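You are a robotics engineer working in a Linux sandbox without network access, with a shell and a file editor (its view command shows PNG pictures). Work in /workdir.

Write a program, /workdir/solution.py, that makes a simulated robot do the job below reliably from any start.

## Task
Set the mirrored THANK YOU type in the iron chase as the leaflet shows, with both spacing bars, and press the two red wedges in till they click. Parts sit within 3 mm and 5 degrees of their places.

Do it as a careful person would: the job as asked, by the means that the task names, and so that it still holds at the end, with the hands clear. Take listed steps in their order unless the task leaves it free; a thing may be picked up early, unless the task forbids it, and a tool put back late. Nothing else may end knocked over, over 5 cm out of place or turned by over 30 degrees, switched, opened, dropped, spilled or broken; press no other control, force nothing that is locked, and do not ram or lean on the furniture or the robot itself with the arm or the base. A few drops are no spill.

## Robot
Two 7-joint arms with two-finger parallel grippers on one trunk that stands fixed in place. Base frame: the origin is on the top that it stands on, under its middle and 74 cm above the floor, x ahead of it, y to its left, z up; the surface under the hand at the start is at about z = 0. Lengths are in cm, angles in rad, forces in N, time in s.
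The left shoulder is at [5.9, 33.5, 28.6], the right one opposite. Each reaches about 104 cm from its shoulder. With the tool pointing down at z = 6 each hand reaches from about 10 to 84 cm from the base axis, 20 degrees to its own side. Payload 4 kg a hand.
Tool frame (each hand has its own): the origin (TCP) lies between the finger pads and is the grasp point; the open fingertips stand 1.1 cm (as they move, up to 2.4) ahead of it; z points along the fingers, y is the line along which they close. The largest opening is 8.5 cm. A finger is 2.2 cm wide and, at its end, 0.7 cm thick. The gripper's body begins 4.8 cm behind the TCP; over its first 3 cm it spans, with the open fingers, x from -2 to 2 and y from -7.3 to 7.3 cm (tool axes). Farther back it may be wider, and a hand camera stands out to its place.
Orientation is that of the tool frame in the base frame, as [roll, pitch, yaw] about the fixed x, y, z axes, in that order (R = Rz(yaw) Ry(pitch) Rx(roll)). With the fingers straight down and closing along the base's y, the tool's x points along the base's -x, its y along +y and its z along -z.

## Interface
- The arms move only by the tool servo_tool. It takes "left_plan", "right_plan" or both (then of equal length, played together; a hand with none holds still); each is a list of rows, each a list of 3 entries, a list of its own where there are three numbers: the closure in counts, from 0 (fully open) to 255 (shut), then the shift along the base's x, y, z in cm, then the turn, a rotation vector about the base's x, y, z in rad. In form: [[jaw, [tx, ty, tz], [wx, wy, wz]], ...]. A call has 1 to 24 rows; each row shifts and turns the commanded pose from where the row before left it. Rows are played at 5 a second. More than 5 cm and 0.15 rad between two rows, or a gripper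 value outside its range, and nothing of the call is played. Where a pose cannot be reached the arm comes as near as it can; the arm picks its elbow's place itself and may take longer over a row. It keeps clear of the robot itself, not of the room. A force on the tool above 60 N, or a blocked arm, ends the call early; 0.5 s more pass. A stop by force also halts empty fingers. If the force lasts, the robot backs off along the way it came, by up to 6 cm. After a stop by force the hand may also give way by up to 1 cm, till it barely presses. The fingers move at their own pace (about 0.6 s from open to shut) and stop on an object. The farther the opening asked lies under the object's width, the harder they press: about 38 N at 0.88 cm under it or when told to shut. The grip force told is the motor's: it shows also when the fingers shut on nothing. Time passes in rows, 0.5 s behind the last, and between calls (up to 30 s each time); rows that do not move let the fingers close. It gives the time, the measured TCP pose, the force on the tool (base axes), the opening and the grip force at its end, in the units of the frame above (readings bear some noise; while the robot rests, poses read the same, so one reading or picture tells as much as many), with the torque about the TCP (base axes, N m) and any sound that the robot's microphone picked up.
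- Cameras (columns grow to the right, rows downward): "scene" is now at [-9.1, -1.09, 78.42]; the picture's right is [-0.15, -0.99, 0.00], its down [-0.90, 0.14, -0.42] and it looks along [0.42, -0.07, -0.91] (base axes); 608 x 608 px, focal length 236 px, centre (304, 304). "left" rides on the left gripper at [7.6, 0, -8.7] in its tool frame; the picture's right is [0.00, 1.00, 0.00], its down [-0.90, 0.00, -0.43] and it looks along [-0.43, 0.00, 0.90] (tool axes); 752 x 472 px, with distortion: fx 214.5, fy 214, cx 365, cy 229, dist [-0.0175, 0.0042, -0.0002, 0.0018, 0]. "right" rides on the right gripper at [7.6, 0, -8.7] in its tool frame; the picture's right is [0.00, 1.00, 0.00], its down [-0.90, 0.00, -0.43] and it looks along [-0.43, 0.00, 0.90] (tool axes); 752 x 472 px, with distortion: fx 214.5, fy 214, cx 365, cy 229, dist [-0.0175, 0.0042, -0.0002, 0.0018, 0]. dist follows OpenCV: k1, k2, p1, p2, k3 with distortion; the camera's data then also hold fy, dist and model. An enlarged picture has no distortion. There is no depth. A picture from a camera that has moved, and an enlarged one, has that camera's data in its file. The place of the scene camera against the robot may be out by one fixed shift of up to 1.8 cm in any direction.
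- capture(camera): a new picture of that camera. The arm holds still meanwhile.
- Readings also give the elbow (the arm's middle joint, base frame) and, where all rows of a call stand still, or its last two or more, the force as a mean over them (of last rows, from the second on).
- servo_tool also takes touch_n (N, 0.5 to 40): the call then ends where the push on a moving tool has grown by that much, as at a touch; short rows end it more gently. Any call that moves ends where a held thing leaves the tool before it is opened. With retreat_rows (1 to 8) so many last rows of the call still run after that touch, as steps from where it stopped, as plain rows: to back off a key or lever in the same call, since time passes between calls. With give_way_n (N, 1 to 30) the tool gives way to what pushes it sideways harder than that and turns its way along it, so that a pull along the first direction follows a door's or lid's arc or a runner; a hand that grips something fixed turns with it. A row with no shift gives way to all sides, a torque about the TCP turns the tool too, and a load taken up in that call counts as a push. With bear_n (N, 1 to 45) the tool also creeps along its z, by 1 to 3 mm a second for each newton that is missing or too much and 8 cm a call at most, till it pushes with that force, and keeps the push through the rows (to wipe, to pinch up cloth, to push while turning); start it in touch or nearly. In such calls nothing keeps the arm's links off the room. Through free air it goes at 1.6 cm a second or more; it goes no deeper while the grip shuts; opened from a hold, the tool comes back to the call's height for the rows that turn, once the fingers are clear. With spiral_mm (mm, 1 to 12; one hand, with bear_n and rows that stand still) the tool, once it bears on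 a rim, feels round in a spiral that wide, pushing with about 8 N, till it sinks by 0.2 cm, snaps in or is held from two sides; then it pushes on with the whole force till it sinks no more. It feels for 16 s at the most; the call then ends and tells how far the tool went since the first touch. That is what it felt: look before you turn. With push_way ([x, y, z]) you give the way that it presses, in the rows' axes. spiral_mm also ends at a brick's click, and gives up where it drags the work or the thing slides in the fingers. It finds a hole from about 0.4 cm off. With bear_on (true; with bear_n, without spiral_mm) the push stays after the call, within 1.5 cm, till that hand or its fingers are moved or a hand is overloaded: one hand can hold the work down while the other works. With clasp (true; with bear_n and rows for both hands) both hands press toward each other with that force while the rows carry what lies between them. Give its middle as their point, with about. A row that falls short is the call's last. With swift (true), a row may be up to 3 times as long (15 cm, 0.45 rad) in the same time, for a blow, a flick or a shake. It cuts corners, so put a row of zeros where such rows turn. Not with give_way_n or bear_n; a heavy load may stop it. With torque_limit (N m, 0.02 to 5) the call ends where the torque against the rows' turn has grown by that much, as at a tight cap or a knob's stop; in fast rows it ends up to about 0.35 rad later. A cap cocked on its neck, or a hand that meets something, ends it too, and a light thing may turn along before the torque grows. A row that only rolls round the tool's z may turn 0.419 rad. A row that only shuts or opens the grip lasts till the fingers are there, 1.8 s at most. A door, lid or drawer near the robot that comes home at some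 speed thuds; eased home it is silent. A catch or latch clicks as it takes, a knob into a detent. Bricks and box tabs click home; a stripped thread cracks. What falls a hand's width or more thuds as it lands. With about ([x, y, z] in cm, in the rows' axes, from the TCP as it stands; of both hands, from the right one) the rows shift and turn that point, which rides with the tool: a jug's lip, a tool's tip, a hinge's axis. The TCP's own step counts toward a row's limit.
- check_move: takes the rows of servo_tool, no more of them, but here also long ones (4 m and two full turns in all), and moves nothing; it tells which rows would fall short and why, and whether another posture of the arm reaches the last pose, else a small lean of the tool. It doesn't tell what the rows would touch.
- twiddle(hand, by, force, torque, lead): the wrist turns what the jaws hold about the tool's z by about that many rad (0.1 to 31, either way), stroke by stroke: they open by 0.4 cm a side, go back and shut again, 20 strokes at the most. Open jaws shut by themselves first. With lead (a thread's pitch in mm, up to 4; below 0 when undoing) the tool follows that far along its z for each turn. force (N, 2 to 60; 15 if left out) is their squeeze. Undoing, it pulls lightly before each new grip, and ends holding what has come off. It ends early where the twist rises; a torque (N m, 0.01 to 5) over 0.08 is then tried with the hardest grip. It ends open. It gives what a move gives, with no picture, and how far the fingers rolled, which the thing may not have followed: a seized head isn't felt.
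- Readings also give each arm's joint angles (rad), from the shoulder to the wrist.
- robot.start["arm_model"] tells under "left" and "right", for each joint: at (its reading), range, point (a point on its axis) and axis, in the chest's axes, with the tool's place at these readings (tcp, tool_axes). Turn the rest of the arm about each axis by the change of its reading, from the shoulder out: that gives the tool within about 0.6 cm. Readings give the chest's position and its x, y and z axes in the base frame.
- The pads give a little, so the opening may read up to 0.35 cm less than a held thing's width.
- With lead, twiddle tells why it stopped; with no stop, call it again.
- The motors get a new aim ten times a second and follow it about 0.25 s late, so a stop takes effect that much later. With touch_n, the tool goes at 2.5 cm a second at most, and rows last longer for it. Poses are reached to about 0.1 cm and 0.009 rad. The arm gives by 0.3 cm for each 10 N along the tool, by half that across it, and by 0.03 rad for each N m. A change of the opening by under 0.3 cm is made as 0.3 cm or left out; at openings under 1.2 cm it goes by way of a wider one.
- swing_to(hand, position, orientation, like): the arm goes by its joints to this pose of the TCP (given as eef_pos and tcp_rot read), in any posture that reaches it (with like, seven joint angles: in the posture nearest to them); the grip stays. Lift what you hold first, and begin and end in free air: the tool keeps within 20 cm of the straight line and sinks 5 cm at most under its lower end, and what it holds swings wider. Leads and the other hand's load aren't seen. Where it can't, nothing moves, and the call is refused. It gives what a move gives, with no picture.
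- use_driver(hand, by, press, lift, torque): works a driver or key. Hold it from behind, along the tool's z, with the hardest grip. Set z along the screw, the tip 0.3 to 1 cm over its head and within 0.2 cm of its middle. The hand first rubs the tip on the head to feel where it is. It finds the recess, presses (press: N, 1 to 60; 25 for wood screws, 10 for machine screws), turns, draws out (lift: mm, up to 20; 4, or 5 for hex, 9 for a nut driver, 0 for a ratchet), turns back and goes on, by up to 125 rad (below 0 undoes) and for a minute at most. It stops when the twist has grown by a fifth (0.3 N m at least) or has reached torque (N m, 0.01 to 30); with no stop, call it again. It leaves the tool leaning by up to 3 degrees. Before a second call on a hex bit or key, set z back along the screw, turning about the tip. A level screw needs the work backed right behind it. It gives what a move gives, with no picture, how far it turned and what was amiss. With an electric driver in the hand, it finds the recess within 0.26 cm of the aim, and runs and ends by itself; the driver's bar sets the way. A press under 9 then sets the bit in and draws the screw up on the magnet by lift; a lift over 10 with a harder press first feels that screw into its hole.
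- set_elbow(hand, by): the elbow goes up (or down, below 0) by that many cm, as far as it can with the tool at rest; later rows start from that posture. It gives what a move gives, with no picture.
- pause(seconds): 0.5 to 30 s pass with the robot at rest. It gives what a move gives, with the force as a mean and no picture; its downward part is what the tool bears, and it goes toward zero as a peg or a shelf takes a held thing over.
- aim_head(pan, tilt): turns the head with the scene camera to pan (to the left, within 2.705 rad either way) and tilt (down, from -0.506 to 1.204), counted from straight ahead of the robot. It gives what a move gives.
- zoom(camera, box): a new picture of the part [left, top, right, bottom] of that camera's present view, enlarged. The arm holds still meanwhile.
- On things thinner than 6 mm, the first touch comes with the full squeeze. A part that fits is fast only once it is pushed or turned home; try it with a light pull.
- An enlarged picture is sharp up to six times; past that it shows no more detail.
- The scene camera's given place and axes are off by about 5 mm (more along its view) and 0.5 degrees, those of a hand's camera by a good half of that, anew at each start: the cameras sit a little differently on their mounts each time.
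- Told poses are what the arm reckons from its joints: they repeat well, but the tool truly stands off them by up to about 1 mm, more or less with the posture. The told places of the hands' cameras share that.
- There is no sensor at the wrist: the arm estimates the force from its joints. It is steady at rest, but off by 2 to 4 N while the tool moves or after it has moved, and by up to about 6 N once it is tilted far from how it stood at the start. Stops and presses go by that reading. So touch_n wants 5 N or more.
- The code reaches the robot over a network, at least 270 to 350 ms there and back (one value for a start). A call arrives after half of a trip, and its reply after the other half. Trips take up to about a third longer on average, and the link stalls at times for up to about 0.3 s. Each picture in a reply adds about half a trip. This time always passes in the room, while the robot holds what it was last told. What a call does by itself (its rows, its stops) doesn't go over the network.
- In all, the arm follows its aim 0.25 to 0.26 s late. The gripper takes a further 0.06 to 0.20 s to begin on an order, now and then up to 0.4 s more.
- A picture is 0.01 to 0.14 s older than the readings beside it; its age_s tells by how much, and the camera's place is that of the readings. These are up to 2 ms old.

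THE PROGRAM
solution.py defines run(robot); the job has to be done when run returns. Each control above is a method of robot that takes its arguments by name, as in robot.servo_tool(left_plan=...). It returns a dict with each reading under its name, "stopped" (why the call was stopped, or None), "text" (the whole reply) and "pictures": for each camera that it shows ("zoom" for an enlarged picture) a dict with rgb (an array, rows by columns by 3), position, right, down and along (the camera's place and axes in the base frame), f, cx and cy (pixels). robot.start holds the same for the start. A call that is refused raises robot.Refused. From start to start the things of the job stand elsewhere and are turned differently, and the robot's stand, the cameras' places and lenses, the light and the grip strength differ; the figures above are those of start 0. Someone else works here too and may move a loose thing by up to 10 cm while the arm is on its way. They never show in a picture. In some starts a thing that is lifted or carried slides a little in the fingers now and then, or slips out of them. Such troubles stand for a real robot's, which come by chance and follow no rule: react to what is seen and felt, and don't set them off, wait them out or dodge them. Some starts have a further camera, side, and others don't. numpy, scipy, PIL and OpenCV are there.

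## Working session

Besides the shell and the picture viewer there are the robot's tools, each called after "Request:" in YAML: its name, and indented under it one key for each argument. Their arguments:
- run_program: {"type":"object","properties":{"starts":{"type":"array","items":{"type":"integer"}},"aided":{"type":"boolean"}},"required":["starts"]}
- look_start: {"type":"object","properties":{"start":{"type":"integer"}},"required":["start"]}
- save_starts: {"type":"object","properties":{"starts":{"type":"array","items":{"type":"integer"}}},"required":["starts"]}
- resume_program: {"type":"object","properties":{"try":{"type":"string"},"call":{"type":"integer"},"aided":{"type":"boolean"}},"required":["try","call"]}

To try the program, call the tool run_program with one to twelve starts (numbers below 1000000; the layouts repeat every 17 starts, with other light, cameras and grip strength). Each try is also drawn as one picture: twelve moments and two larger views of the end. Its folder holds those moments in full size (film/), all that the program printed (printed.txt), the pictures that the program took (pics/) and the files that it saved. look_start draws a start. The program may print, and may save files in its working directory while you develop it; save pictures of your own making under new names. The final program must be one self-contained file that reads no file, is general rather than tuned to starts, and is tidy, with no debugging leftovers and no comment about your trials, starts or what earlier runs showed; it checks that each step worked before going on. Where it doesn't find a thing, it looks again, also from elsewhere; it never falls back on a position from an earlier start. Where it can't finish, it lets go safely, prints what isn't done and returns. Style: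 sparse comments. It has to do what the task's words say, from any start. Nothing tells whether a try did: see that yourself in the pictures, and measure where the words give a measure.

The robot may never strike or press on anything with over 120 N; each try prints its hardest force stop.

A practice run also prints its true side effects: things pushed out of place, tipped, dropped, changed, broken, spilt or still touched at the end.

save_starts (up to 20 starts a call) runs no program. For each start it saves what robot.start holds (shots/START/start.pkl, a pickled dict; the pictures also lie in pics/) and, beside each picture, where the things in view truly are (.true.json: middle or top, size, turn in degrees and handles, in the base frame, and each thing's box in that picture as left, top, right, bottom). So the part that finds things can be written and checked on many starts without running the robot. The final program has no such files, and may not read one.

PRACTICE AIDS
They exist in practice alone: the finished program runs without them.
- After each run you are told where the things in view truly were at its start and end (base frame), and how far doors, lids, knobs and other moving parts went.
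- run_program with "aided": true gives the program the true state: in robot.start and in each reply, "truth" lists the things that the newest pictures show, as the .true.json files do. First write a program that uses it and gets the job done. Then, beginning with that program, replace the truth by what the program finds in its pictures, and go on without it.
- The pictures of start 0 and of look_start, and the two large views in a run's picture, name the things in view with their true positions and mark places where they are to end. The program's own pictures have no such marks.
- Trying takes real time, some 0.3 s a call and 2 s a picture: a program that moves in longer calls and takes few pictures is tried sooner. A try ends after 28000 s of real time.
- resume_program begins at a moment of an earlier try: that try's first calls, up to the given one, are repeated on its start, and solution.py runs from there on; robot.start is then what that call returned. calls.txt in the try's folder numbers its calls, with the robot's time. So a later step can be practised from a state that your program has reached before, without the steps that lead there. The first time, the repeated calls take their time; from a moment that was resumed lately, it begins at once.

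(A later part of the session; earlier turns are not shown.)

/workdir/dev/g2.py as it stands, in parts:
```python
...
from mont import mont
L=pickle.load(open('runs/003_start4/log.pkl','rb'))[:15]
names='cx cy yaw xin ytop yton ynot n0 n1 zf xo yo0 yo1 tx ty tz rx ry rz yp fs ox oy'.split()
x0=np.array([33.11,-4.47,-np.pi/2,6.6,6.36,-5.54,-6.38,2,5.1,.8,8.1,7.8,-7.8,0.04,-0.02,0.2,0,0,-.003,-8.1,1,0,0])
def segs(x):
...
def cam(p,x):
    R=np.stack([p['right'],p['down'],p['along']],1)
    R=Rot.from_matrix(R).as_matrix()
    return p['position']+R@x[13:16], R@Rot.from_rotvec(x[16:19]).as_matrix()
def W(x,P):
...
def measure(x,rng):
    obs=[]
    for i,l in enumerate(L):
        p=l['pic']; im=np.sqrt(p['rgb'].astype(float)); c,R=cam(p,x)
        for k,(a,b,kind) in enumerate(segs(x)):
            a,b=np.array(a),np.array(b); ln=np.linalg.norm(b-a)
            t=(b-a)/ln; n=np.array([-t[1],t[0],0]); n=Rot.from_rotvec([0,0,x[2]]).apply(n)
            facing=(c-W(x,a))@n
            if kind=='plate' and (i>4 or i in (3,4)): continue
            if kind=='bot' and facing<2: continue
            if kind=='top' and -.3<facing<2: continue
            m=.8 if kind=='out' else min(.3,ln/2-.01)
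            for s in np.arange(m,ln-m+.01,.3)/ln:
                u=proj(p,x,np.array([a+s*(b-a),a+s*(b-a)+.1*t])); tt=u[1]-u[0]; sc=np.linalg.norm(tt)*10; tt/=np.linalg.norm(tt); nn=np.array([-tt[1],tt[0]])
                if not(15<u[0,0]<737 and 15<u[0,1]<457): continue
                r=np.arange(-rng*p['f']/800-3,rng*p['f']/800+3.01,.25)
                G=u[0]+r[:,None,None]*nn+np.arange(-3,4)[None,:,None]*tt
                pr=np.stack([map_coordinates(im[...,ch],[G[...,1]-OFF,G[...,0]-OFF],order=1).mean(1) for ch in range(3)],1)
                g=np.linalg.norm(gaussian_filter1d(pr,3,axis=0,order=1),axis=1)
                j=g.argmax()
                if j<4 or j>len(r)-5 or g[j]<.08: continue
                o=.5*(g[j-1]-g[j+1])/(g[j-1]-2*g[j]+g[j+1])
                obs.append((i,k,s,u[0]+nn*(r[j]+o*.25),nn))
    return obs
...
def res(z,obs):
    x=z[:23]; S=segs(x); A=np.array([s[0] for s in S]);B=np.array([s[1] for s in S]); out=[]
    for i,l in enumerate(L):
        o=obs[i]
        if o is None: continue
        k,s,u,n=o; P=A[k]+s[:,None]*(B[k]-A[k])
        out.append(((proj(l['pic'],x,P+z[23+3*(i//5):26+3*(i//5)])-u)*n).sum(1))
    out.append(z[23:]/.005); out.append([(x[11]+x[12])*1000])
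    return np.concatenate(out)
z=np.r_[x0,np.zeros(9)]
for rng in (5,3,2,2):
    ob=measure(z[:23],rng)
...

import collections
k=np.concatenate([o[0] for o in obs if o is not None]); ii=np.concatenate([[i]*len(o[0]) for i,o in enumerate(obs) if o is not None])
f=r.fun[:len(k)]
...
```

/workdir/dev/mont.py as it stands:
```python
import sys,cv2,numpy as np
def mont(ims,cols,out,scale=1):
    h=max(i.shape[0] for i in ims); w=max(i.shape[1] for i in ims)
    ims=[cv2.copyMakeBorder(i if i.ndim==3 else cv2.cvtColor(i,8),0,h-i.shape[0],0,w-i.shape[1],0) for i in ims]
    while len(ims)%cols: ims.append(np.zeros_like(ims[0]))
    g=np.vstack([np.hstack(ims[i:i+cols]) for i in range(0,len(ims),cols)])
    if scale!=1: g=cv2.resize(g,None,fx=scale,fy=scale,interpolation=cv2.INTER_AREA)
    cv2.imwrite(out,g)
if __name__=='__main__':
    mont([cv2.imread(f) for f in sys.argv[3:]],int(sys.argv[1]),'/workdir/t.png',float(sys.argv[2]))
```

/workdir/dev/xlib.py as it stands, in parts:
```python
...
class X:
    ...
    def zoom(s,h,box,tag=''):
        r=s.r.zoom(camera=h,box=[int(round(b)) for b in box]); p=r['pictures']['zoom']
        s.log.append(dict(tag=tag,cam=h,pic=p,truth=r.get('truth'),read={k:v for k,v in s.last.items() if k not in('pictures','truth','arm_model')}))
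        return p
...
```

View /workdir/t.png

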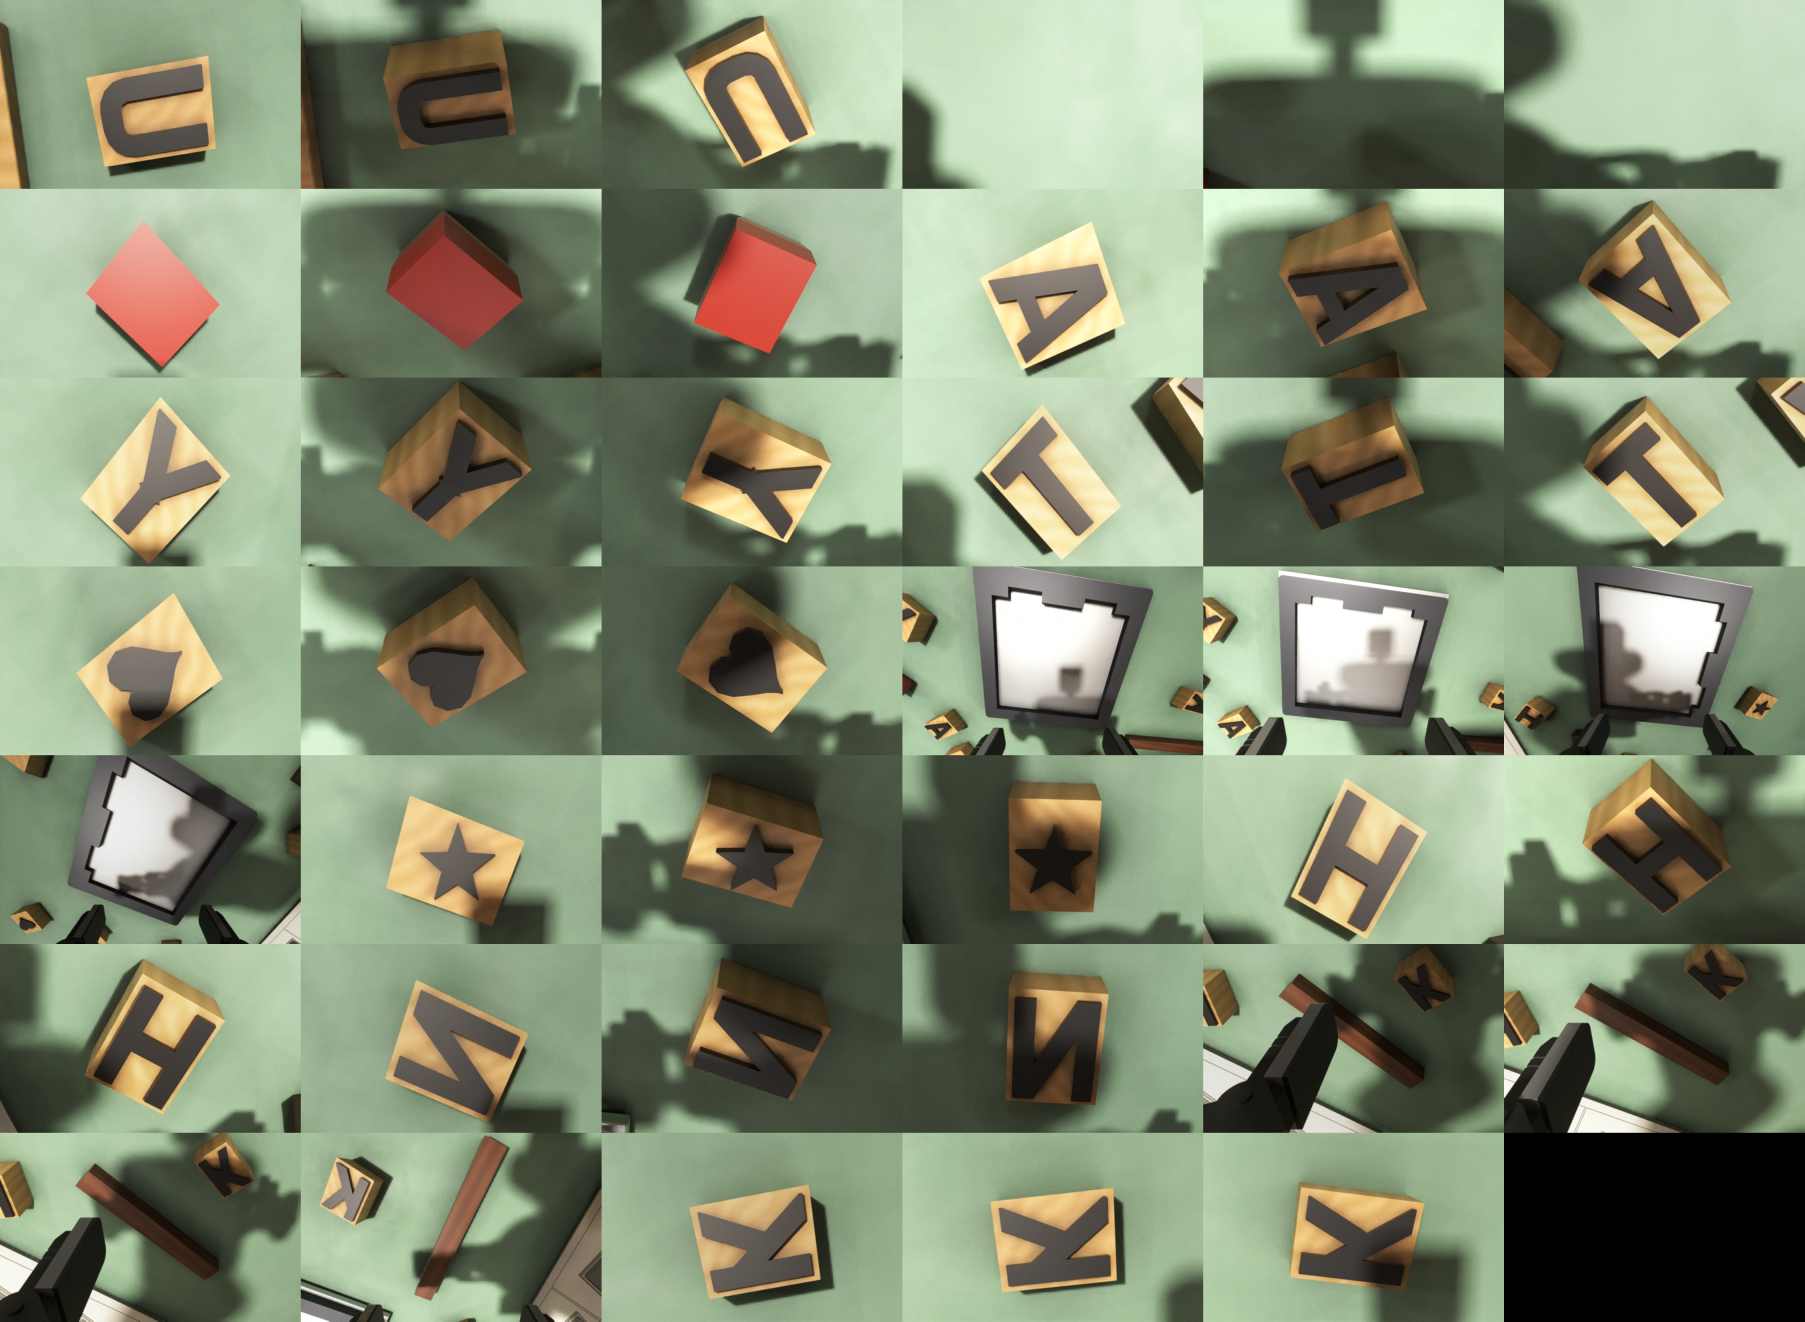

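```bash
cd /workdir; cat > dev/g3.py <<'E'
import pickle,sys,json,glob,numpy as np,cv2
sys.path.insert(0,'dev')
from mont import mont
def load(f):
    p={k:(np.array(v) if isinstance(v,list) else v) for k,v in json.load(open(f[:-4]+'.json')).items()}
    p['rgb']=cv2.imread(f)[...,::-1].copy(); return p
Z=[load(f) for f in sorted(glob.glob('runs/004_start13/pics/*zoom.png'))]
if __name__=='__main__':
    s=open('dev/g2.py').read()
    s=s.replace("L=pickle.load(open('runs/003_start4/log.pkl','rb'))[:15]","L=[dict(pic=p) for p in Z[21:25]]").replace("33.11,-4.47,-np.pi/2,6.6,6.36,-5.54,-6.38,2,5.1,.8,8.1,7.8,-7.8,0.04,-0.02,0.2,0,0,-.003","33.5,3.2,np.radians(-97),6.53,6.29,-5.48,-6.28,1.97,5.03,.8,8,7.7,-7.7,0,0,0,0,0,0").replace("(5,3,2,2)","(16,12,8,5,3,2)").replace("(i>4 or i in (3,4))","i!=1").replace("out.append(z[23:]/.005)","out.append(z[23:]/.005); out.append((z[20:23]-[1,0,0])*[1e4,3,3]); out.append(z[13:19]/[.3,.3,.3,.005,.005,.005]*3)").split('import collections')[0]
    exec(s)
E
python3 dev/g3.py | tail -2
```

```text
1721 0.29878687879021515 {'cx': 33.583, 'cy': 3.2, 'yaw': -1.685, 'xin': 6.247, 'ytop': 6.317, 'yton': -5.482, 'ynot': -6.273, 'n0': 2.002, 'n1': 4.828, 'zf': 1.795, 'xo': 7.997, 'yo0': 7.732, 'yo1': -7.732, 'tx': 0.008, 'ty': -0.395, 'tz': -0.011, 'rx': 0.021, 'ry': 0.009, 'rz': -0.015, 'yp': -8.084, 'fs': 1.0, 'ox': 5.689, 'oy': -13.278} [-0. -0.  0.  0.  0.  0.  0.  0.  0.]
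[ 1.1746113   0.51605672 -0.84114361]
```

Request:
save_starts:
  starts: [17,18,19,20,21,22,23,24,25,26,27,28,29,30,31,32,33,34,35,36]

```text
shots/17: start.pkl, pics/000_scene.true.json, pics/000_right.true.json, pics/000_left.true.json
shots/18: start.pkl, pics/000_scene.true.json, pics/000_right.true.json, pics/000_left.true.json
shots/19: start.pkl, pics/000_scene.true.json, pics/000_right.true.json, pics/000_left.true.json
shots/20: start.pkl, pics/000_scene.true.json, pics/000_right.true.json, pics/000_left.true.json
shots/21: start.pkl, pics/000_scene.true.json, pics/000_right.true.json, pics/000_left.true.json
shots/22: start.pkl, pics/000_scene.true.json, pics/000_right.true.json, pics/000_left.true.json
shots/23: start.pkl, pics/000_scene.true.json, pics/000_right.true.json, pics/000_left.true.json
shots/24: start.pkl, pics/000_scene.true.json, pics/000_right.true.json, pics/000_left.true.json
shots/25: start.pkl, pics/000_scene.true.json, pics/000_right.true.json, pics/000_left.true.json
shots/26: start.pkl, pics/000_scene.true.json, pics/000_right.true.json, pics/000_left.true.json
shots/27: start.pkl, pics/000_scene.true.json, pics/000_right.true.json, pics/000_left.true.json
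shots/28: start.pkl, pics/000_scene.true.json, pics/000_right.true.json, pics/000_left.true.json
shots/29: start.pkl, pics/000_scene.true.json, pics/000_right.true.json, pics/000_left.true.json
shots/30: start.pkl, pics/000_scene.true.json, pics/000_right.true.json, pics/000_left.true.json
shots/31: start.pkl, pics/000_scene.true.json, pics/000_right.true.json, pics/000_left.true.json
shots/32: start.pkl, pics/000_scene.true.json, pics/000_right.true.json, pics/000_left.true.json
shots/33: start.pkl, pics/000_scene.true.json, pics/000_right.true.json, pics/000_left.true.json
shots/34: start.pkl, pics/000_scene.true.json, pics/000_right.true.json, pics/000_left.true.json
shots/35: start.pkl, pics/000_scene.true.json, pics/000_right.true.json, pics/000_left.true.json
shots/36: start.pkl, pics/000_scene.true.json, pics/000_right.true.json, pics/000_left.true.json
```

```bash
cd /workdir; python3 - <<'E'
import pickle,sys,json,numpy as np,cv2
sys.path.insert(0,'dev')
from mont import mont
ims=[]
for s in range(37):
    d=pickle.load(open(f'shots/{s}/start.pkl','rb'))
    if s<19: print(s,list(d['pictures']),np.round(d['left_tcp_rot'],2),np.round(d['left_joint angles'],2),d['left_elbow'],np.round(d['right_tcp_rot'],2),np.round(d['right_joint angles'],2))
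    if len(d['pictures'])>3: print('side',s)
    ims.append(d['pictures']['left']['rgb'][:330,...,::-1])
mont(ims[:36],4,'t.png',0.6)
for s in (1,18,35,4,21):
    t=json.load(open(f'shots/{s}/pics/000_scene.true.json'))['things']; print(s,[(x['centre'],x['yaw']) for x in t[:4]])
E
```

```text
0 ['scene', 'right', 'left'] [-3.14  0.   -3.14] [-0.1   0.26 -0.65  1.54  0.16  1.4   2.59] [16.42, 34.8, 69.29] [3.14 0.   3.14] [-0.74  0.59 -1.44  1.51  0.59  1.55  2.45]
1 ['scene', 'right', 'left'] [-3.14  0.    3.14] [-0.02  0.38 -0.75  1.4   0.25  1.47  2.42] [21.0, 33.99, 67.91] [ 3.14  0.   -3.14] [-0.67  0.7  -1.43  1.61  0.69  1.45  2.33]
2 ['scene', 'right', 'left'] [-3.14  0.    3.14] [-1.04  0.43  0.32  1.45 -0.14  1.28 -1.77] [14.4, 48.72, 66.69] [3.14 0.   3.14] [ 0.91  0.47  0.02  1.24 -0.01  1.43  2.25]
3 ['scene', 'right', 'left'] [ 3.14 -0.    3.14] [-1.36  0.42  0.29  1.39 -0.12  1.35 -1.49] [8.99, 49.9, 66.99] [3.14 0.   3.14] [ 0.92  0.43  0.09  1.27 -0.04  1.44  2.3 ]
4 ['scene', 'right', 'left'] [ 3.14  0.   -3.14] [-0.07  0.39 -0.7   1.68  0.27  1.17  2.44] [21.39, 34.8, 67.72] [3.14 0.   3.14] [-0.64  0.53 -1.31  1.42  0.52  1.57  2.51]
5 ['scene', 'right', 'left'] [-3.14  0.    3.14] [ 0.31  0.41 -0.38  1.37  0.15  1.4   2.45] [21.81, 28.5, 67.28] [ 3.14 -0.   -3.14] [-2.25 -0.74 -1.29  1.75 -0.7   1.63 -2.12]
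6 ['scene', 'right', 'left'] [ 3.14  0.   -3.14] [-0.32  0.45  0.42  1.43 -0.18  1.3  -2.4 ] [23.42, 39.4, 66.4] [-3.14  0.   -3.14] [ 0.87  0.45  0.01  1.38 -0.    1.32  2.28]
7 ['scene', 'right', 'left'] [-3.14  0.   -3.14] [-0.92  0.09  0.38  1.65 -0.03  1.41 -1.84] [7.89, 36.5, 70.49] [ 3.14  0.   -3.14] [ 0.92  0.43  0.07  1.2  -0.03  1.51  2.29]
8 ['scene', 'right', 'left'] [3.14 0.   3.14] [-0.95  0.46  0.47  1.49 -0.21  1.24 -1.7 ] [16.4, 48.7, 66.2] [-3.14 -0.   -3.14] [ 0.8   0.38 -0.02  1.44  0.01  1.32  2.32]
9 ['scene', 'right', 'left'] [ 3.14  0.   -3.14] [-1.02  0.42  0.37  1.41 -0.15  1.34 -1.75] [14.71, 48.21, 66.8] [3.14 0.   3.14] [ 0.89  0.45  0.02  1.23 -0.01  1.47  2.26]
10 ['scene', 'right', 'left'] [-3.14  0.    3.14] [ 0.17  0.39 -0.46  1.6   0.18  1.2   2.48] [21.69, 30.9, 67.58] [ 3.14  0.   -3.14] [-0.56  0.59 -1.22  1.56  0.56  1.38  2.44]
11 ['scene', 'right', 'left'] [-3.14  0.    3.14] [-1.16  0.44  0.63  1.37 -0.25  1.42 -1.35] [12.61, 49.79, 66.59] [-3.14  0.   -3.14] [ 0.85  0.38  0.04  1.3  -0.01  1.46  2.33]
12 ['scene', 'right', 'left'] [-3.14  0.   -3.14] [ 0.23  0.44 -0.49  1.48  0.21  1.27  2.4 ] [23.29, 29.61, 66.8] [ 3.14  0.   -3.14] [-0.89  0.65 -1.6   1.61  0.65  1.55  2.41]
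13 ['scene', 'right', 'left'] [-3.14  0.   -3.14] [-0.16  0.25 -0.69  1.56  0.16  1.4   2.61] [15.61, 35.32, 69.51] [ 3.14  0.   -3.14] [-0.1   0.6  -0.78  1.41  0.42  1.3   2.44]
14 ['scene', 'right', 'left'] [ 3.14 -0.    3.14] [-1.47  0.4   0.13  1.42 -0.05  1.32 -1.53] [7.1, 49.6, 67.2] [ 3.14  0.   -3.14] [ 0.91  0.44  0.06  1.28 -0.02  1.42  2.29]
15 ['scene', 'right', 'left'] [-3.14  0.   -3.14] [-0.11  0.35 -0.72  1.65  0.24  1.24  2.48] [19.71, 35.3, 68.3] [3.14 0.   3.14] [-0.11  0.29 -0.69  1.51  0.18  1.41  2.54]
16 ['scene', 'right', 'left'] [-3.14  0.    3.14] [-0.04  0.39 -0.74  1.52  0.27  1.33  2.41] [21.61, 34.4, 67.63] [-3.14  0.    3.14] [-0.62  0.65 -1.38  1.53  0.64  1.48  2.37]
17 ['scene', 'right', 'left'] [3.14 0.   3.14] [-0.06  0.3  -0.61  1.64  0.18  1.25  2.56] [18.1, 34.39, 68.9] [3.14 0.   3.14] [-0.4   0.56 -1.06  1.48  0.49  1.38  2.46]
18 ['scene', 'right', 'left'] [-3.14  0.   -3.14] [-0.13  0.35 -0.74  1.66  0.25  1.23  2.48] [19.9, 35.6, 68.2] [ 3.14  0.   -3.14] [-0.2   0.33 -0.8   1.63  0.24  1.29  2.49]
1 [([31.5, -2.8, 0.9], -92.0), ([15.2, -24.8, 1.2], -26.0), ([14.0, 7.9, 1.2], -7.0), ([41.5, -16.8, 1.2], -57.0)]
18 [([31.5, -2.8, 0.9], -92.0), ([15.2, -24.8, 1.2], -26.0), ([14.0, 7.9, 1.2], -7.0), ([41.5, -16.8, 1.2], -57.0)]
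35 [([31.5, -2.8, 0.9], -92.0), ([15.2, -24.8, 1.2], -26.0), ([14.0, 7.9, 1.2], -7.0), ([41.5, -16.8, 1.2], -57.0)]
4 [([33.2, -4.5, 0.9], -90.0), ([31.6, 9.8, 1.2], -120.0), ([28.9, 28.7, 1.2], -170.0), ([11.7, -20.6, 1.2], 134.0)]
21 [([33.2, -4.5, 0.9], -90.0), ([31.6, 9.8, 1.2], -120.0), ([28.9, 28.7, 1.2], -170.0), ([11.7, -20.6, 1.2], 134.0)]
```

View /workdir/t.png

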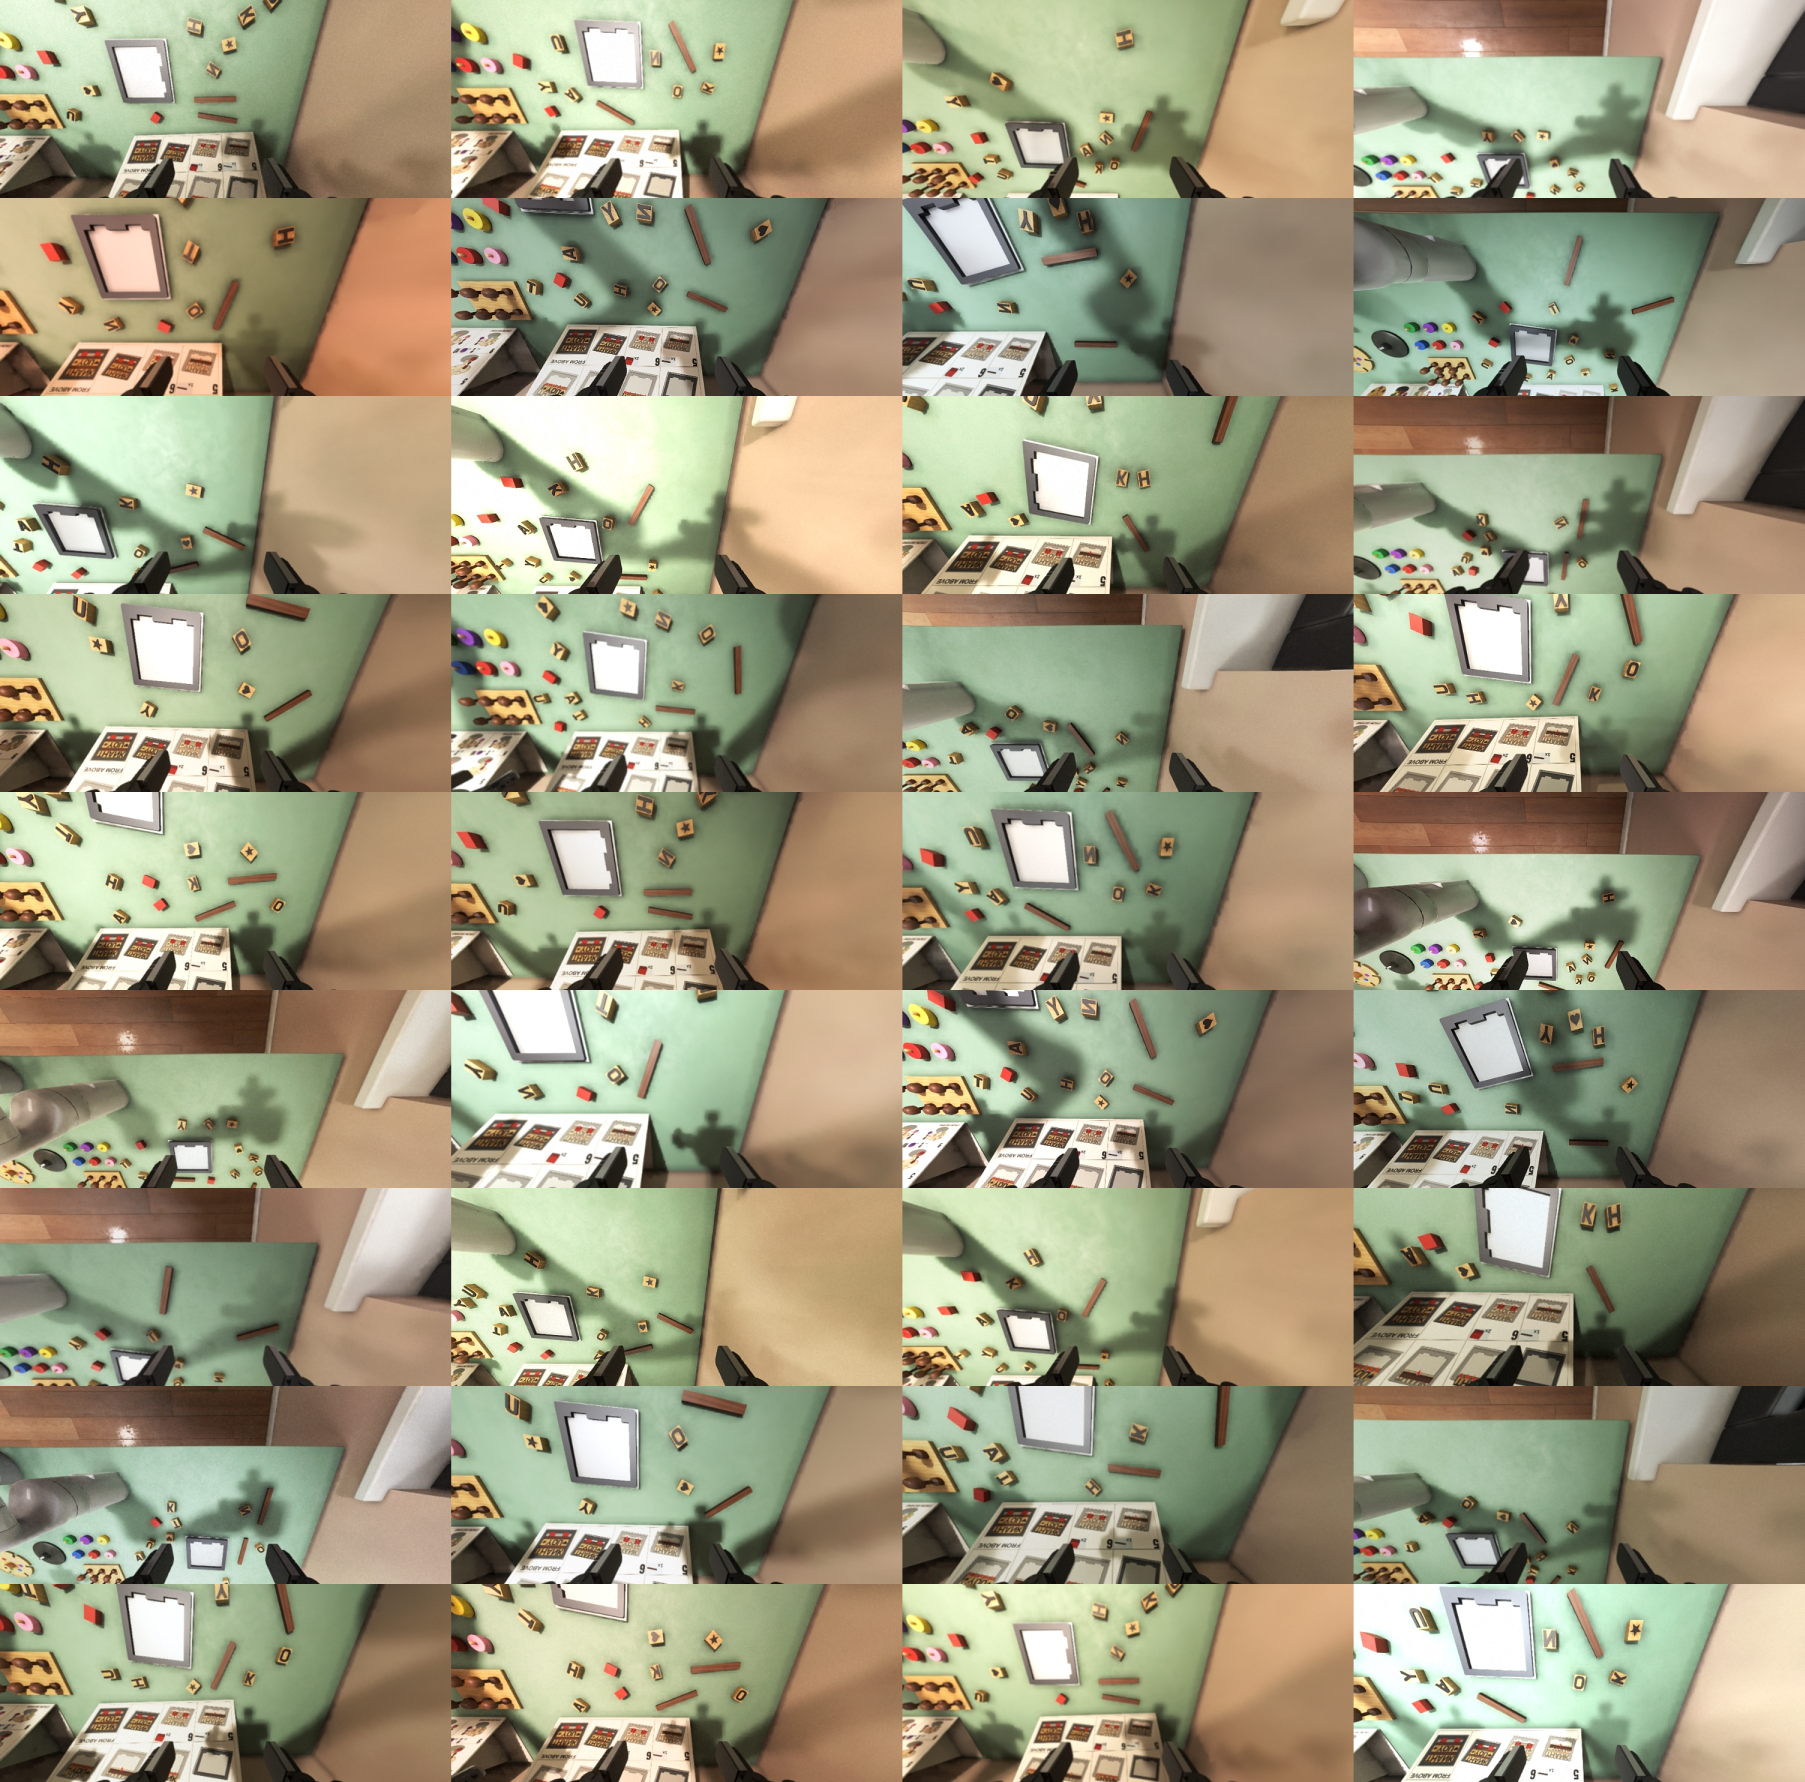

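```bash
cd /workdir; mkdir -p src; cat > src/a_base.py <<'E'
"""Set the mirrored THANK YOU type in the iron chase and lock it with the two wedges.

Lengths are in cm and angles in rad. Poses are 4 x 4 matrices.
"""
import itertools
import math

import cv2
import numpy as np
from numpy.lib.stride_tricks import sliding_window_view
from scipy.ndimage import gaussian_filter1d
from scipy.optimize import least_squares
from scipy.spatial.transform import Rotation

UP = np.array([0.0, 0.0, 1.0])


# ---------------------------------------------------------------- geometry

def turn(vector):
    return cv2.Rodrigues(np.array(vector, float))[0]


def rotvec(matrix):
    return Rotation.from_matrix(matrix).as_rotvec()


def pose(place=(0, 0, 0), axes=None, yaw=0.0):
    result = np.eye(4)
    result[:3, :3] = turn(UP * yaw) if axes is None else axes
    result[:3, 3] = place
    return result


def offset(six):
    return pose(six[:3], turn(six[3:6]))


def shifted(frame, by):
    return pose(frame[:3, 3] + by, frame[:3, :3])


def inverse(frame):
    return pose(-frame[:3, :3].T @ frame[:3, 3], frame[:3, :3].T)


def carry(frame, points):
    return np.asarray(points, float) @ frame[:3, :3].T + frame[:3, 3]


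def heading(frame):
    return math.atan2(frame[1, 0], frame[0, 0])


def wrap(angle):
    return (angle + math.pi) % math.tau - math.pi


def gap(first, second):
    return float(np.linalg.norm(first[:2, 3] - second[:2, 3]))


def rectangle(width, depth):
    return np.array([[-1, -1], [1, -1], [1, 1], [-1, 1]]) * [width / 2, depth / 2]


def box(xs, ys, zs):
    return np.array(list(itertools.product(xs, ys, zs)), float)


def lifted(points, z):
    points = np.asarray(points, float)
    return np.concatenate([points, np.full(points.shape[:-1] + (1,), z)], -1)

E
cat > src/c_vision.py <<'E'

# ---------------------------------------------------------------- pictures

class Picture:
    def __init__(self, data, mount=np.zeros(6)):
        self.rgb = data["rgb"].astype(np.float32)
        axes = Rotation.from_matrix(np.stack([data[k] for k in ("right", "down", "along")], 1))
        self.told = pose(data["position"], axes.as_matrix())
        self.camera = self.told @ offset(mount)
        self.focal = data["f"]
        self.centre = np.array([data["cx"], data["cy"]]) - 0.5
        self.size = np.array(self.rgb.shape[1::-1])
        self.fingers = np.zeros(self.rgb.shape[:2], np.uint8)

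    @property
    def eye(self):
        return self.camera[:3, 3]

    def project(self, points, camera=None):
        local = carry(inverse(self.camera if camera is None else camera), points)
        return local[..., :2] / np.maximum(local[..., 2:], 1e-3) * self.focal + self.centre

    def scale(self, point):
        return self.focal / np.linalg.norm(point - self.eye)

    def sample(self, pixels, image=None):
        pixels = np.clip(pixels, -9, 9999).astype(np.float32)
        return cv2.remap(self.rgb if image is None else image, pixels, None, cv2.INTER_LINEAR,
                         borderMode=cv2.BORDER_REPLICATE)

    def mask(self, solids):
        hidden = self.fingers.copy()
        for corners in solids:
            pixels = np.clip(self.project(corners), -3e4, 3e4).astype(np.int32)
            cv2.fillConvexPoly(hidden, cv2.convexHull(pixels), 1)
        return hidden

    def shows(self, pixels, hidden=None, border=4):
        inside = np.all((pixels >= border) & (pixels < self.size - border), -1)
        index = np.clip(pixels, 0, self.size - 1).astype(int)
        hidden = self.fingers if hidden is None else hidden
        return inside & (hidden[index[..., 1], index[..., 0]] == 0)

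    def plan_view(self, plane, half, cell):
        """Resample the square round a plane's origin as seen from straight above it."""
        steps = np.arange(-half, half + 1) * cell
        pixels = self.project(carry(plane, lifted(np.stack(np.meshgrid(steps, steps), -1), 0)))
        blur = 0.4 * cell * self.scale(plane[:3, 3])
        source = cv2.GaussianBlur(self.rgb, (0, 0), blur) if blur > 0.6 else self.rgb
        return self.sample(pixels, source), pixels


def tones(rgb):
    return np.log(rgb + 12) @ TONES.T


def coarse_match(picture, shapes, guess, reach, swing, cell=0.1, hidden=None):
    """Slide and turn each shape's outline over the picture. Gives (score, shape, pose), best first."""
    level = shapes[0].height
    plane = guess @ pose((0, 0, level))
    slide = int(math.ceil(reach / cell))
    half = slide + int((max(s.radius for s in shapes) + 2.5) / cell)
    view, pixels = picture.plan_view(plane, half, cell)
    seen = picture.shows(pixels, hidden)
    tone = cv2.GaussianBlur(tones(view), (0, 0), 0.8)
    slope = np.stack([cv2.Sobel(tone, -1, 1, 0), cv2.Sobel(tone, -1, 0, 1)], -1) / 8
    slope /= np.linalg.norm(slope, axis=-1, keepdims=True) + EDGE_FLOOR[:, None]
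    angles = np.arange(24) * math.tau / 24
    fit = np.einsum("yxkd,db->kbyx", slope, np.float32([np.cos(angles), np.sin(angles)]))
    fit[CREASE] = np.abs(fit[CREASE])
    fit = np.where(seen, np.maximum(fit, 0) ** 2, np.float32(0.2)).astype(np.float32)
    windows = sliding_window_view(fit, (2 * slide + 1,) * 2, (2, 3))
    eye = carry(inverse(guess), picture.eye)
    found = []
    for shape in shapes:
        span = min(swing, math.pi / shape.symmetry)
        count = 2 * int(math.ceil(span * shape.radius / (1.6 * cell))) + 1
        best = (-1.0, shape, guess)
        for yaw in np.linspace(-span, span, count):
            frame = pose(yaw=yaw)
            points, tangents, kinds = shape.edges(carry(inverse(frame), eye))
            keep = np.linspace(0, len(points) - 1, min(len(points), 110)).astype(int)
            ends = carry(frame, [points[keep], points[keep] + 0.01 * tangents[keep]])
            flat = eye[:2] + (ends[..., :2] - eye[:2]) * (eye[2] - level) / (eye[2] - ends[..., 2:])
            way = flat[1] - flat[0]
            bins = np.rint(np.arctan2(way[:, 0], -way[:, 1]) * 24 / math.tau).astype(int) % 24
            at = np.clip(np.rint(flat[0] / cell).astype(int) + half - slide, 0, 2 * (half - slide))
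            score = np.tensordot(EDGE_WEIGHT[kinds[keep]], windows[kinds[keep], bins, at[:, 1], at[:, 0]], 1)
            score /= EDGE_WEIGHT[kinds[keep]].sum()
            row, column = np.unravel_index(score.argmax(), score.shape)
            if score[row, column] > best[0]:
                place = ((column - slide) * cell, (row - slide) * cell, 0)
                best = (float(score[row, column]), shape, guess @ pose(place, yaw=yaw))
        found.append(best)
    return sorted(found, key=lambda item: -item[0])


def trace_edges(picture, shape, frame, reach, hidden):
    """Look for each model edge point along its normal in the picture."""
    points, tangents, kinds = shape.edges(carry(inverse(frame), picture.eye))
    pixels = picture.project(carry(frame, points))
    keep = picture.shows(pixels, hidden)
    if keep.sum() < 8:
        return None
    points, tangents, kinds, pixels = points[keep], tangents[keep], kinds[keep], pixels[keep]
    way = picture.project(carry(frame, points + 0.01 * tangents)) - pixels
    way /= np.linalg.norm(way, axis=1, keepdims=True) + 1e-9
    inward = way[:, ::-1] * [1, -1]
    steps = np.arange(-int(2 * reach) - 6, int(2 * reach) + 7) / 2
    lines = pixels[:, None] + steps[:, None] * inward[:, None]
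    spread = np.clip(0.03 * picture.scale(frame[:3, 3]), 0.5, 2.5)
    profile = np.mean([picture.sample(lines + k * spread * way[:, None]) for k in (-1, -0.5, 0, 0.5, 1)], 0)
    strength = np.linalg.norm(gaussian_filter1d(profile, 1.6, 1, order=1), axis=2)
    strength /= np.sqrt(profile.mean((1, 2))[:, None] + 10)
    rise = gaussian_filter1d(tones(profile), 3.0, 1, order=1)[np.arange(len(kinds)), :, kinds]
    gate = np.where(kinds[:, None] == CREASE, 1, np.clip(rise / 0.008, 0, 1))
    peak = (strength >= np.roll(strength, 1, 1)) & (strength > np.roll(strength, -1, 1))
    merit = np.sqrt(strength) * gate * peak * np.exp(-0.5 * (steps / reach) ** 2) * (np.abs(steps) <= reach)
    best, rows = np.clip(merit.argmax(1), 1, len(steps) - 2), np.arange(len(kinds))
    before, top, after = (strength[rows, best + k] for k in (-1, 0, 1))
    shift = steps[best] + 0.25 * (before - after) / np.minimum(before - 2 * top + after, -1e-6)
    hit = (merit[rows, best] > 0) & (top * gate[rows, best] > 0.07)
    return dict(points=points[hit], pixels=(pixels + shift[:, None] * inward)[hit], normals=inward[hit],
                kinds=kinds[hit], tried=kinds)


def edge_errors(picture, frame, edges, camera=None):
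    return np.sum((picture.project(carry(frame, edges["points"]), camera) - edges["pixels"]) * edges["normals"], 1)


class Sighting:
    def __init__(self, shape, frame, support, picture, edges):
        self.shape, self.pose, self.support, self.picture, self.edges = shape, frame, support, picture, edges


def fine_fit(picture, shape, guess, slack, hidden=None, start=None, first=0.16):
    """Fit a pose to the picture's edges; slack is how far it may stray from the guess, in six axes."""
    scale = picture.scale(guess[:3, 3])
    change = np.zeros(6)
    if start is not None:
        lead = inverse(guess) @ start
        change = np.r_[lead[:3, 3], rotvec(lead[:3, :3])]
    for reach in (first, 0.6 * first, 0.06, 0.04):
        reach = max(reach * scale, 1.6)
        edges = trace_edges(picture, shape, guess @ offset(change), reach, hidden)
        if edges is None or len(edges["points"]) < 8:
            return Sighting(shape, guess, 0.0, picture, None)
        for _ in range(4):
            errors = edge_errors(picture, guess @ offset(change), edges)
            slopes = np.stack([edge_errors(picture, guess @ offset(change + 1e-4 * e), edges) - errors
                               for e in np.eye(6)], 1) / 1e-4
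            weights = EDGE_WEIGHT[edges["kinds"]] / (1 + (errors / (0.3 * reach)) ** 2) / max(1, 0.3 * reach) ** 2
            stiffness = 1 / np.square(slack)
            change -= np.linalg.solve(slopes.T * weights @ slopes + np.diag(stiffness),
                                      slopes.T @ (weights * errors) + stiffness * change)
    frame = guess @ offset(change)
    close = np.abs(edge_errors(picture, frame, edges)) < max(0.9, 0.022 * scale)
    support = EDGE_WEIGHT[edges["kinds"][close]].sum() / EDGE_WEIGHT[edges["tried"]].sum()
    total = len(shape.edges(carry(inverse(frame), picture.eye))[0])
    support *= min(1.0, len(edges["tried"]) / (shape.least_seen * total))
    return Sighting(shape, frame, float(support), picture, edges)


def fit_mount(sightings, mount):
    """Find how a hand camera sits on its mount from several sightings of one thing at rest."""
    first = sightings[0].pose
    rest = pose([*first[:2, 3], 0], yaw=heading(first))

    def errors(x):
        frame = rest @ offset([x[6], x[7], x[8], 0, 0, x[9]])
        parts = [edge_errors(s.picture, frame, s.edges, s.picture.told @ offset(x[:6])) for s in sightings]
        soft = np.concatenate(parts)
        soft = np.sign(soft) * np.sqrt(np.log1p(soft ** 2) + 0.01 * np.abs(soft))
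        return np.r_[soft, x[:6] / MOUNT_SLACK, x[8] / 0.005]

    x = least_squares(errors, np.r_[mount, np.zeros(4)], x_scale=np.r_[MOUNT_SLACK, 0.1, 0.1, 0.1, 0.01]).x
    return x[:6], rest @ offset([x[6], x[7], x[8], 0, 0, x[9]])

E
cat > src/b_shapes.py <<'E'

# ---------------------------------------------------------------- the things

# Each kind of edge has a tone (a mix of log colours) that rises toward its inside.
WARM, GLYPH, IRON, CREASE = range(4)
TONES = np.float32([[1, -0.5, -0.5], [-1.4, 0.5, 0.5], [0, -1, 0], [0.34, 0.33, 0.33]])
EDGE_FLOOR = np.float32([0.015, 0.025, 0.03, 0.02])
EDGE_WEIGHT = np.float32([1.0, 1.0, 1.0, 0.4])
MOUNT_SLACK = np.array([0.1, 0.1, 0.1, 0.002, 0.002, 0.002])
ON_TABLE = np.array([1, 1, 1e-3, 1e-4, 1e-4, 0.2])
ROUGH = np.array([1, 1, 0.5, 0.015, 0.015, 0.2])

FLOOR, RIM = 0.8, 1.8
INNER_X, HEAD_Y, TONGUE_Y, NOTCH_Y = 6.53, 6.29, -5.48, -6.28
NOTCH_X = (1.97, 5.03)
BLOCK_DEPTH, SHOULDER, TYPE_HIGH = 3.4, 2.0, 2.3


class Prism:
    """Upright walls over closed outlines that have their material on the left."""

    def __init__(self, outlines, low, high, kind, spacing, walls=True, trim=0.06):
        self.outlines = [np.array(o, float) for o in outlines]
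        self.low, self.high, self.kind, self.walls = low, high, kind, walls
        points, ways = [], []
        for outline in self.outlines:
            for a, b in zip(outline, np.roll(outline, -1, 0)):
                length = np.linalg.norm(b - a)
                count = max(1, round((length - 2 * trim) / spacing))
                along = trim + (np.arange(count) + 0.5) / count * (length - 2 * trim)
                points += [a + (b - a) * s / length for s in along]
                ways += [(b - a) / length] * count
        self.points, self.ways = np.array(points), np.array(ways)
        self.cover = np.zeros((360, 360), np.uint8)
        cv2.fillPoly(self.cover, [np.int32(o * 20 + 180.5) for o in self.outlines], 1)
        self.cover = cv2.erode(self.cover, np.ones((3, 3), np.uint8))

    def hides(self, points, eye):
        share = (self.high - points[:, 2:]) / (eye[2] - points[:, 2:])
        index = np.clip((points[:, :2] + share * (eye - points)[:, :2]) * 20 + 180.5, 0, 359).astype(int)
        return (share[:, 0] > 1e-6) & (self.cover[index[:, 1], index[:, 0]] > 0)

    def edges(self, eye):
        sight = eye[:2] - self.points
        facing = (sight[:, 0] * self.ways[:, 1] - sight[:, 1] * self.ways[:, 0]) / (eye[2] - self.high)
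        points = lifted(self.points, self.high)
        points[facing > 0, 2] = self.low
        ways, kinds = lifted(self.ways, 0), np.full(len(points), self.kind)
        crease = (facing * (self.high - self.low) > 0.25) & self.walls
        return (np.r_[points, lifted(self.points[crease], self.high)], np.r_[ways, ways[crease]],
                np.r_[kinds, np.full(crease.sum(), CREASE)])


class Shape:
    def __init__(self, name, size, prisms, symmetry=1, least_seen=0.6):
        self.name, self.size, self.prisms = name, np.array(size), prisms
        self.symmetry, self.least_seen = symmetry, least_seen
        self.height = size[2]
        self.radius = math.hypot(size[0], size[1]) / 2
        self.corners = box((-size[0] / 2, size[0] / 2), (-size[1] / 2, size[1] / 2), (0, size[2]))

    def edges(self, eye):
        points, ways, kinds = (np.concatenate(part) for part in zip(*(p.edges(eye) for p in self.prisms)))
        keep = ~np.any([p.hides(points, eye) for p in self.prisms], 0)
        return points[keep], ways[keep], kinds[keep]


def chase_shape():
    near, far = NOTCH_X
    side = [(INNER_X, HEAD_Y), (INNER_X, TONGUE_Y), (far, TONGUE_Y), (far, NOTCH_Y), (near, NOTCH_Y), (near, TONGUE_Y)]
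    opening = side + [(-x, y) for x, y in side[::-1]]
    iron = Prism([rectangle(16.0, 15.4), opening], FLOOR, RIM, IRON, 0.25, trim=0.15)
    return Shape("chase", (16.8, 16.2, RIM), [iron], least_seen=0.25)


CHASE = chase_shape()
E
cat > dev/P.py <<'E'
import sys,glob,json,pickle,time,os
sys.path.insert(0,'/workdir/dev')
from mont import mont
for _f in sorted(glob.glob('/workdir/src/*.py')):
    exec(compile(open(_f).read(),_f,'exec'))
def load(f):
    p={k:(np.array(v) if isinstance(v,list) else v) for k,v in json.load(open(f[:-4]+'.json')).items()}
    p['rgb']=cv2.imread(f)[...,::-1].copy(); return p
def draw(s,im=None):
    p=s.picture
    if im is None: im=p.rgb[...,::-1].astype(np.uint8).copy()
    pts,_,k=s.shape.edges(carry(inverse(s.pose),p.eye))
    for u in p.project(carry(s.pose,pts)): cv2.circle(im,tuple(np.int32(u*16+.5)),16,(255,0,255),-1,cv2.LINE_AA,4)
    if s.edges:
        e=edge_errors(p,s.pose,s.edges)
        for u,x in zip(s.edges['pixels'],e):
            if abs(x)<max(.9,.022*p.scale(s.pose[:3,3])): cv2.circle(im,tuple(np.int32(u*16+.5)),20,(255,255,0),-1,cv2.LINE_AA,4)
    return im
def ps(T): return f"[{T[0,3]:.2f} {T[1,3]:.2f} {T[2,3]:.2f} yaw {math.degrees(heading(T)):.1f} tilt {math.degrees(math.acos(min(1,T[2,2]))):.1f}]"
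E
cat > dev/g4.py <<'E'
from P import *
Z=[load(f) for f in sorted(glob.glob('runs/004_start13/pics/*zoom.png'))]
L=[l['pic'] for l in pickle.load(open('runs/003_start4/log.pkl','rb'))]
M={};ims=[]
for name,pics,g in (('13',Z[21:25],pose((33.5,3.2,0),yaw=math.radians(-97))),('4',[L[i] for i in (0,5,10)],pose((33.2,-4.5,0),yaw=-1.571))):
    m=np.zeros(6)
    for it in range(2):
        S=[]
        for d in pics:
            p=Picture(d,m); t=time.time()
            sc,_,T=coarse_match(p,[CHASE],g,1.5,.1,.15)[0]; t1=time.time()
            s=fine_fit(p,CHASE,T,ROUGH,first=.3); S.append(s); print(round(sc,2),ps(T),ps(s.pose),round(s.support,2),round(t1-t,2),round(time.time()-t1,2))
        m,T=fit_mount(S,m); print(m.round(4),ps(T))
    M[name]=m; ims+=[draw(s) for s in S]
pickle.dump(M,open('dev/mounts.pkl','wb'))
mont(ims[:4],2,'t.png')
E
python3 dev/g4.py
```

```text
0.68 [33.96 3.29 0.00 yaw -97.0 tilt 0.0] [33.89 3.33 0.07 yaw -97.4 tilt 0.1] 0.83 0.06 0.02
0.71 [33.96 3.29 0.00 yaw -97.0 tilt 0.0] [33.90 3.28 0.07 yaw -97.4 tilt 0.2] 0.91 0.03 0.02
0.65 [33.41 3.66 0.00 yaw -97.0 tilt 0.0] [33.47 3.59 0.09 yaw -97.5 tilt 0.2] 0.96 0.03 0.02
0.64 [33.76 2.87 0.00 yaw -98.1 tilt 0.0] [33.74 2.94 0.06 yaw -97.4 tilt 0.3] 0.76 0.03 0.02
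[-0.1352 -0.3137 -0.0753  0.0015  0.0042 -0.0048] [33.55 3.24 0.00 yaw -97.0 tilt 0.0]
0.68 [33.65 3.18 0.00 yaw -97.0 tilt 0.0] [33.54 3.24 -0.00 yaw -97.0 tilt 0.1] 0.83 0.02 0.02
0.7 [33.50 3.20 0.00 yaw -97.0 tilt 0.0] [33.55 3.23 -0.01 yaw -97.0 tilt 0.3] 0.91 0.02 0.02
0.66 [33.52 3.35 0.00 yaw -97.0 tilt 0.0] [33.55 3.25 0.02 yaw -97.1 tilt 0.1] 0.96 0.02 0.02
0.63 [33.65 3.18 0.00 yaw -98.1 tilt 0.0] [33.56 3.24 -0.01 yaw -97.0 tilt 0.1] 0.76 0.03 0.02
[-0.1356 -0.3136 -0.0752  0.0015  0.0043 -0.0048] [33.55 3.24 0.00 yaw -97.0 tilt 0.0]
0.61 [33.05 -4.50 0.00 yaw -88.9 tilt 0.0] [32.95 -4.52 0.32 yaw -90.1 tilt 0.1] 0.81 0.03 0.02
0.58 [33.20 -4.50 0.00 yaw -88.9 tilt 0.0] [33.16 -4.61 0.35 yaw -90.1 tilt 0.1] 0.92 0.03 0.02
0.55 [33.05 -4.35 0.00 yaw -90.0 tilt 0.0] [33.08 -4.30 0.33 yaw -90.1 tilt 0.1] 0.78 0.02 0.02
[3.860e-02 1.680e-02 3.701e-01 5.000e-04 4.000e-04 2.000e-04] [33.12 -4.46 0.00 yaw -90.1 tilt 0.0]
0.65 [33.20 -4.50 0.00 yaw -90.0 tilt 0.0] [33.11 -4.47 -0.01 yaw -90.1 tilt 0.1] 0.81 0.02 0.02
0.6 [33.05 -4.50 0.00 yaw -90.0 tilt 0.0] [33.12 -4.45 0.02 yaw -90.1 tilt 0.1] 0.92 0.02 0.02
0.58 [33.20 -4.50 0.00 yaw -90.0 tilt 0.0] [33.13 -4.46 -0.00 yaw -90.1 tilt 0.1] 0.78 0.03 0.02
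[3.860e-02 1.680e-02 3.701e-01 5.000e-04 4.000e-04 2.000e-04] [33.12 -4.46 0.00 yaw -90.1 tilt 0.0]
```

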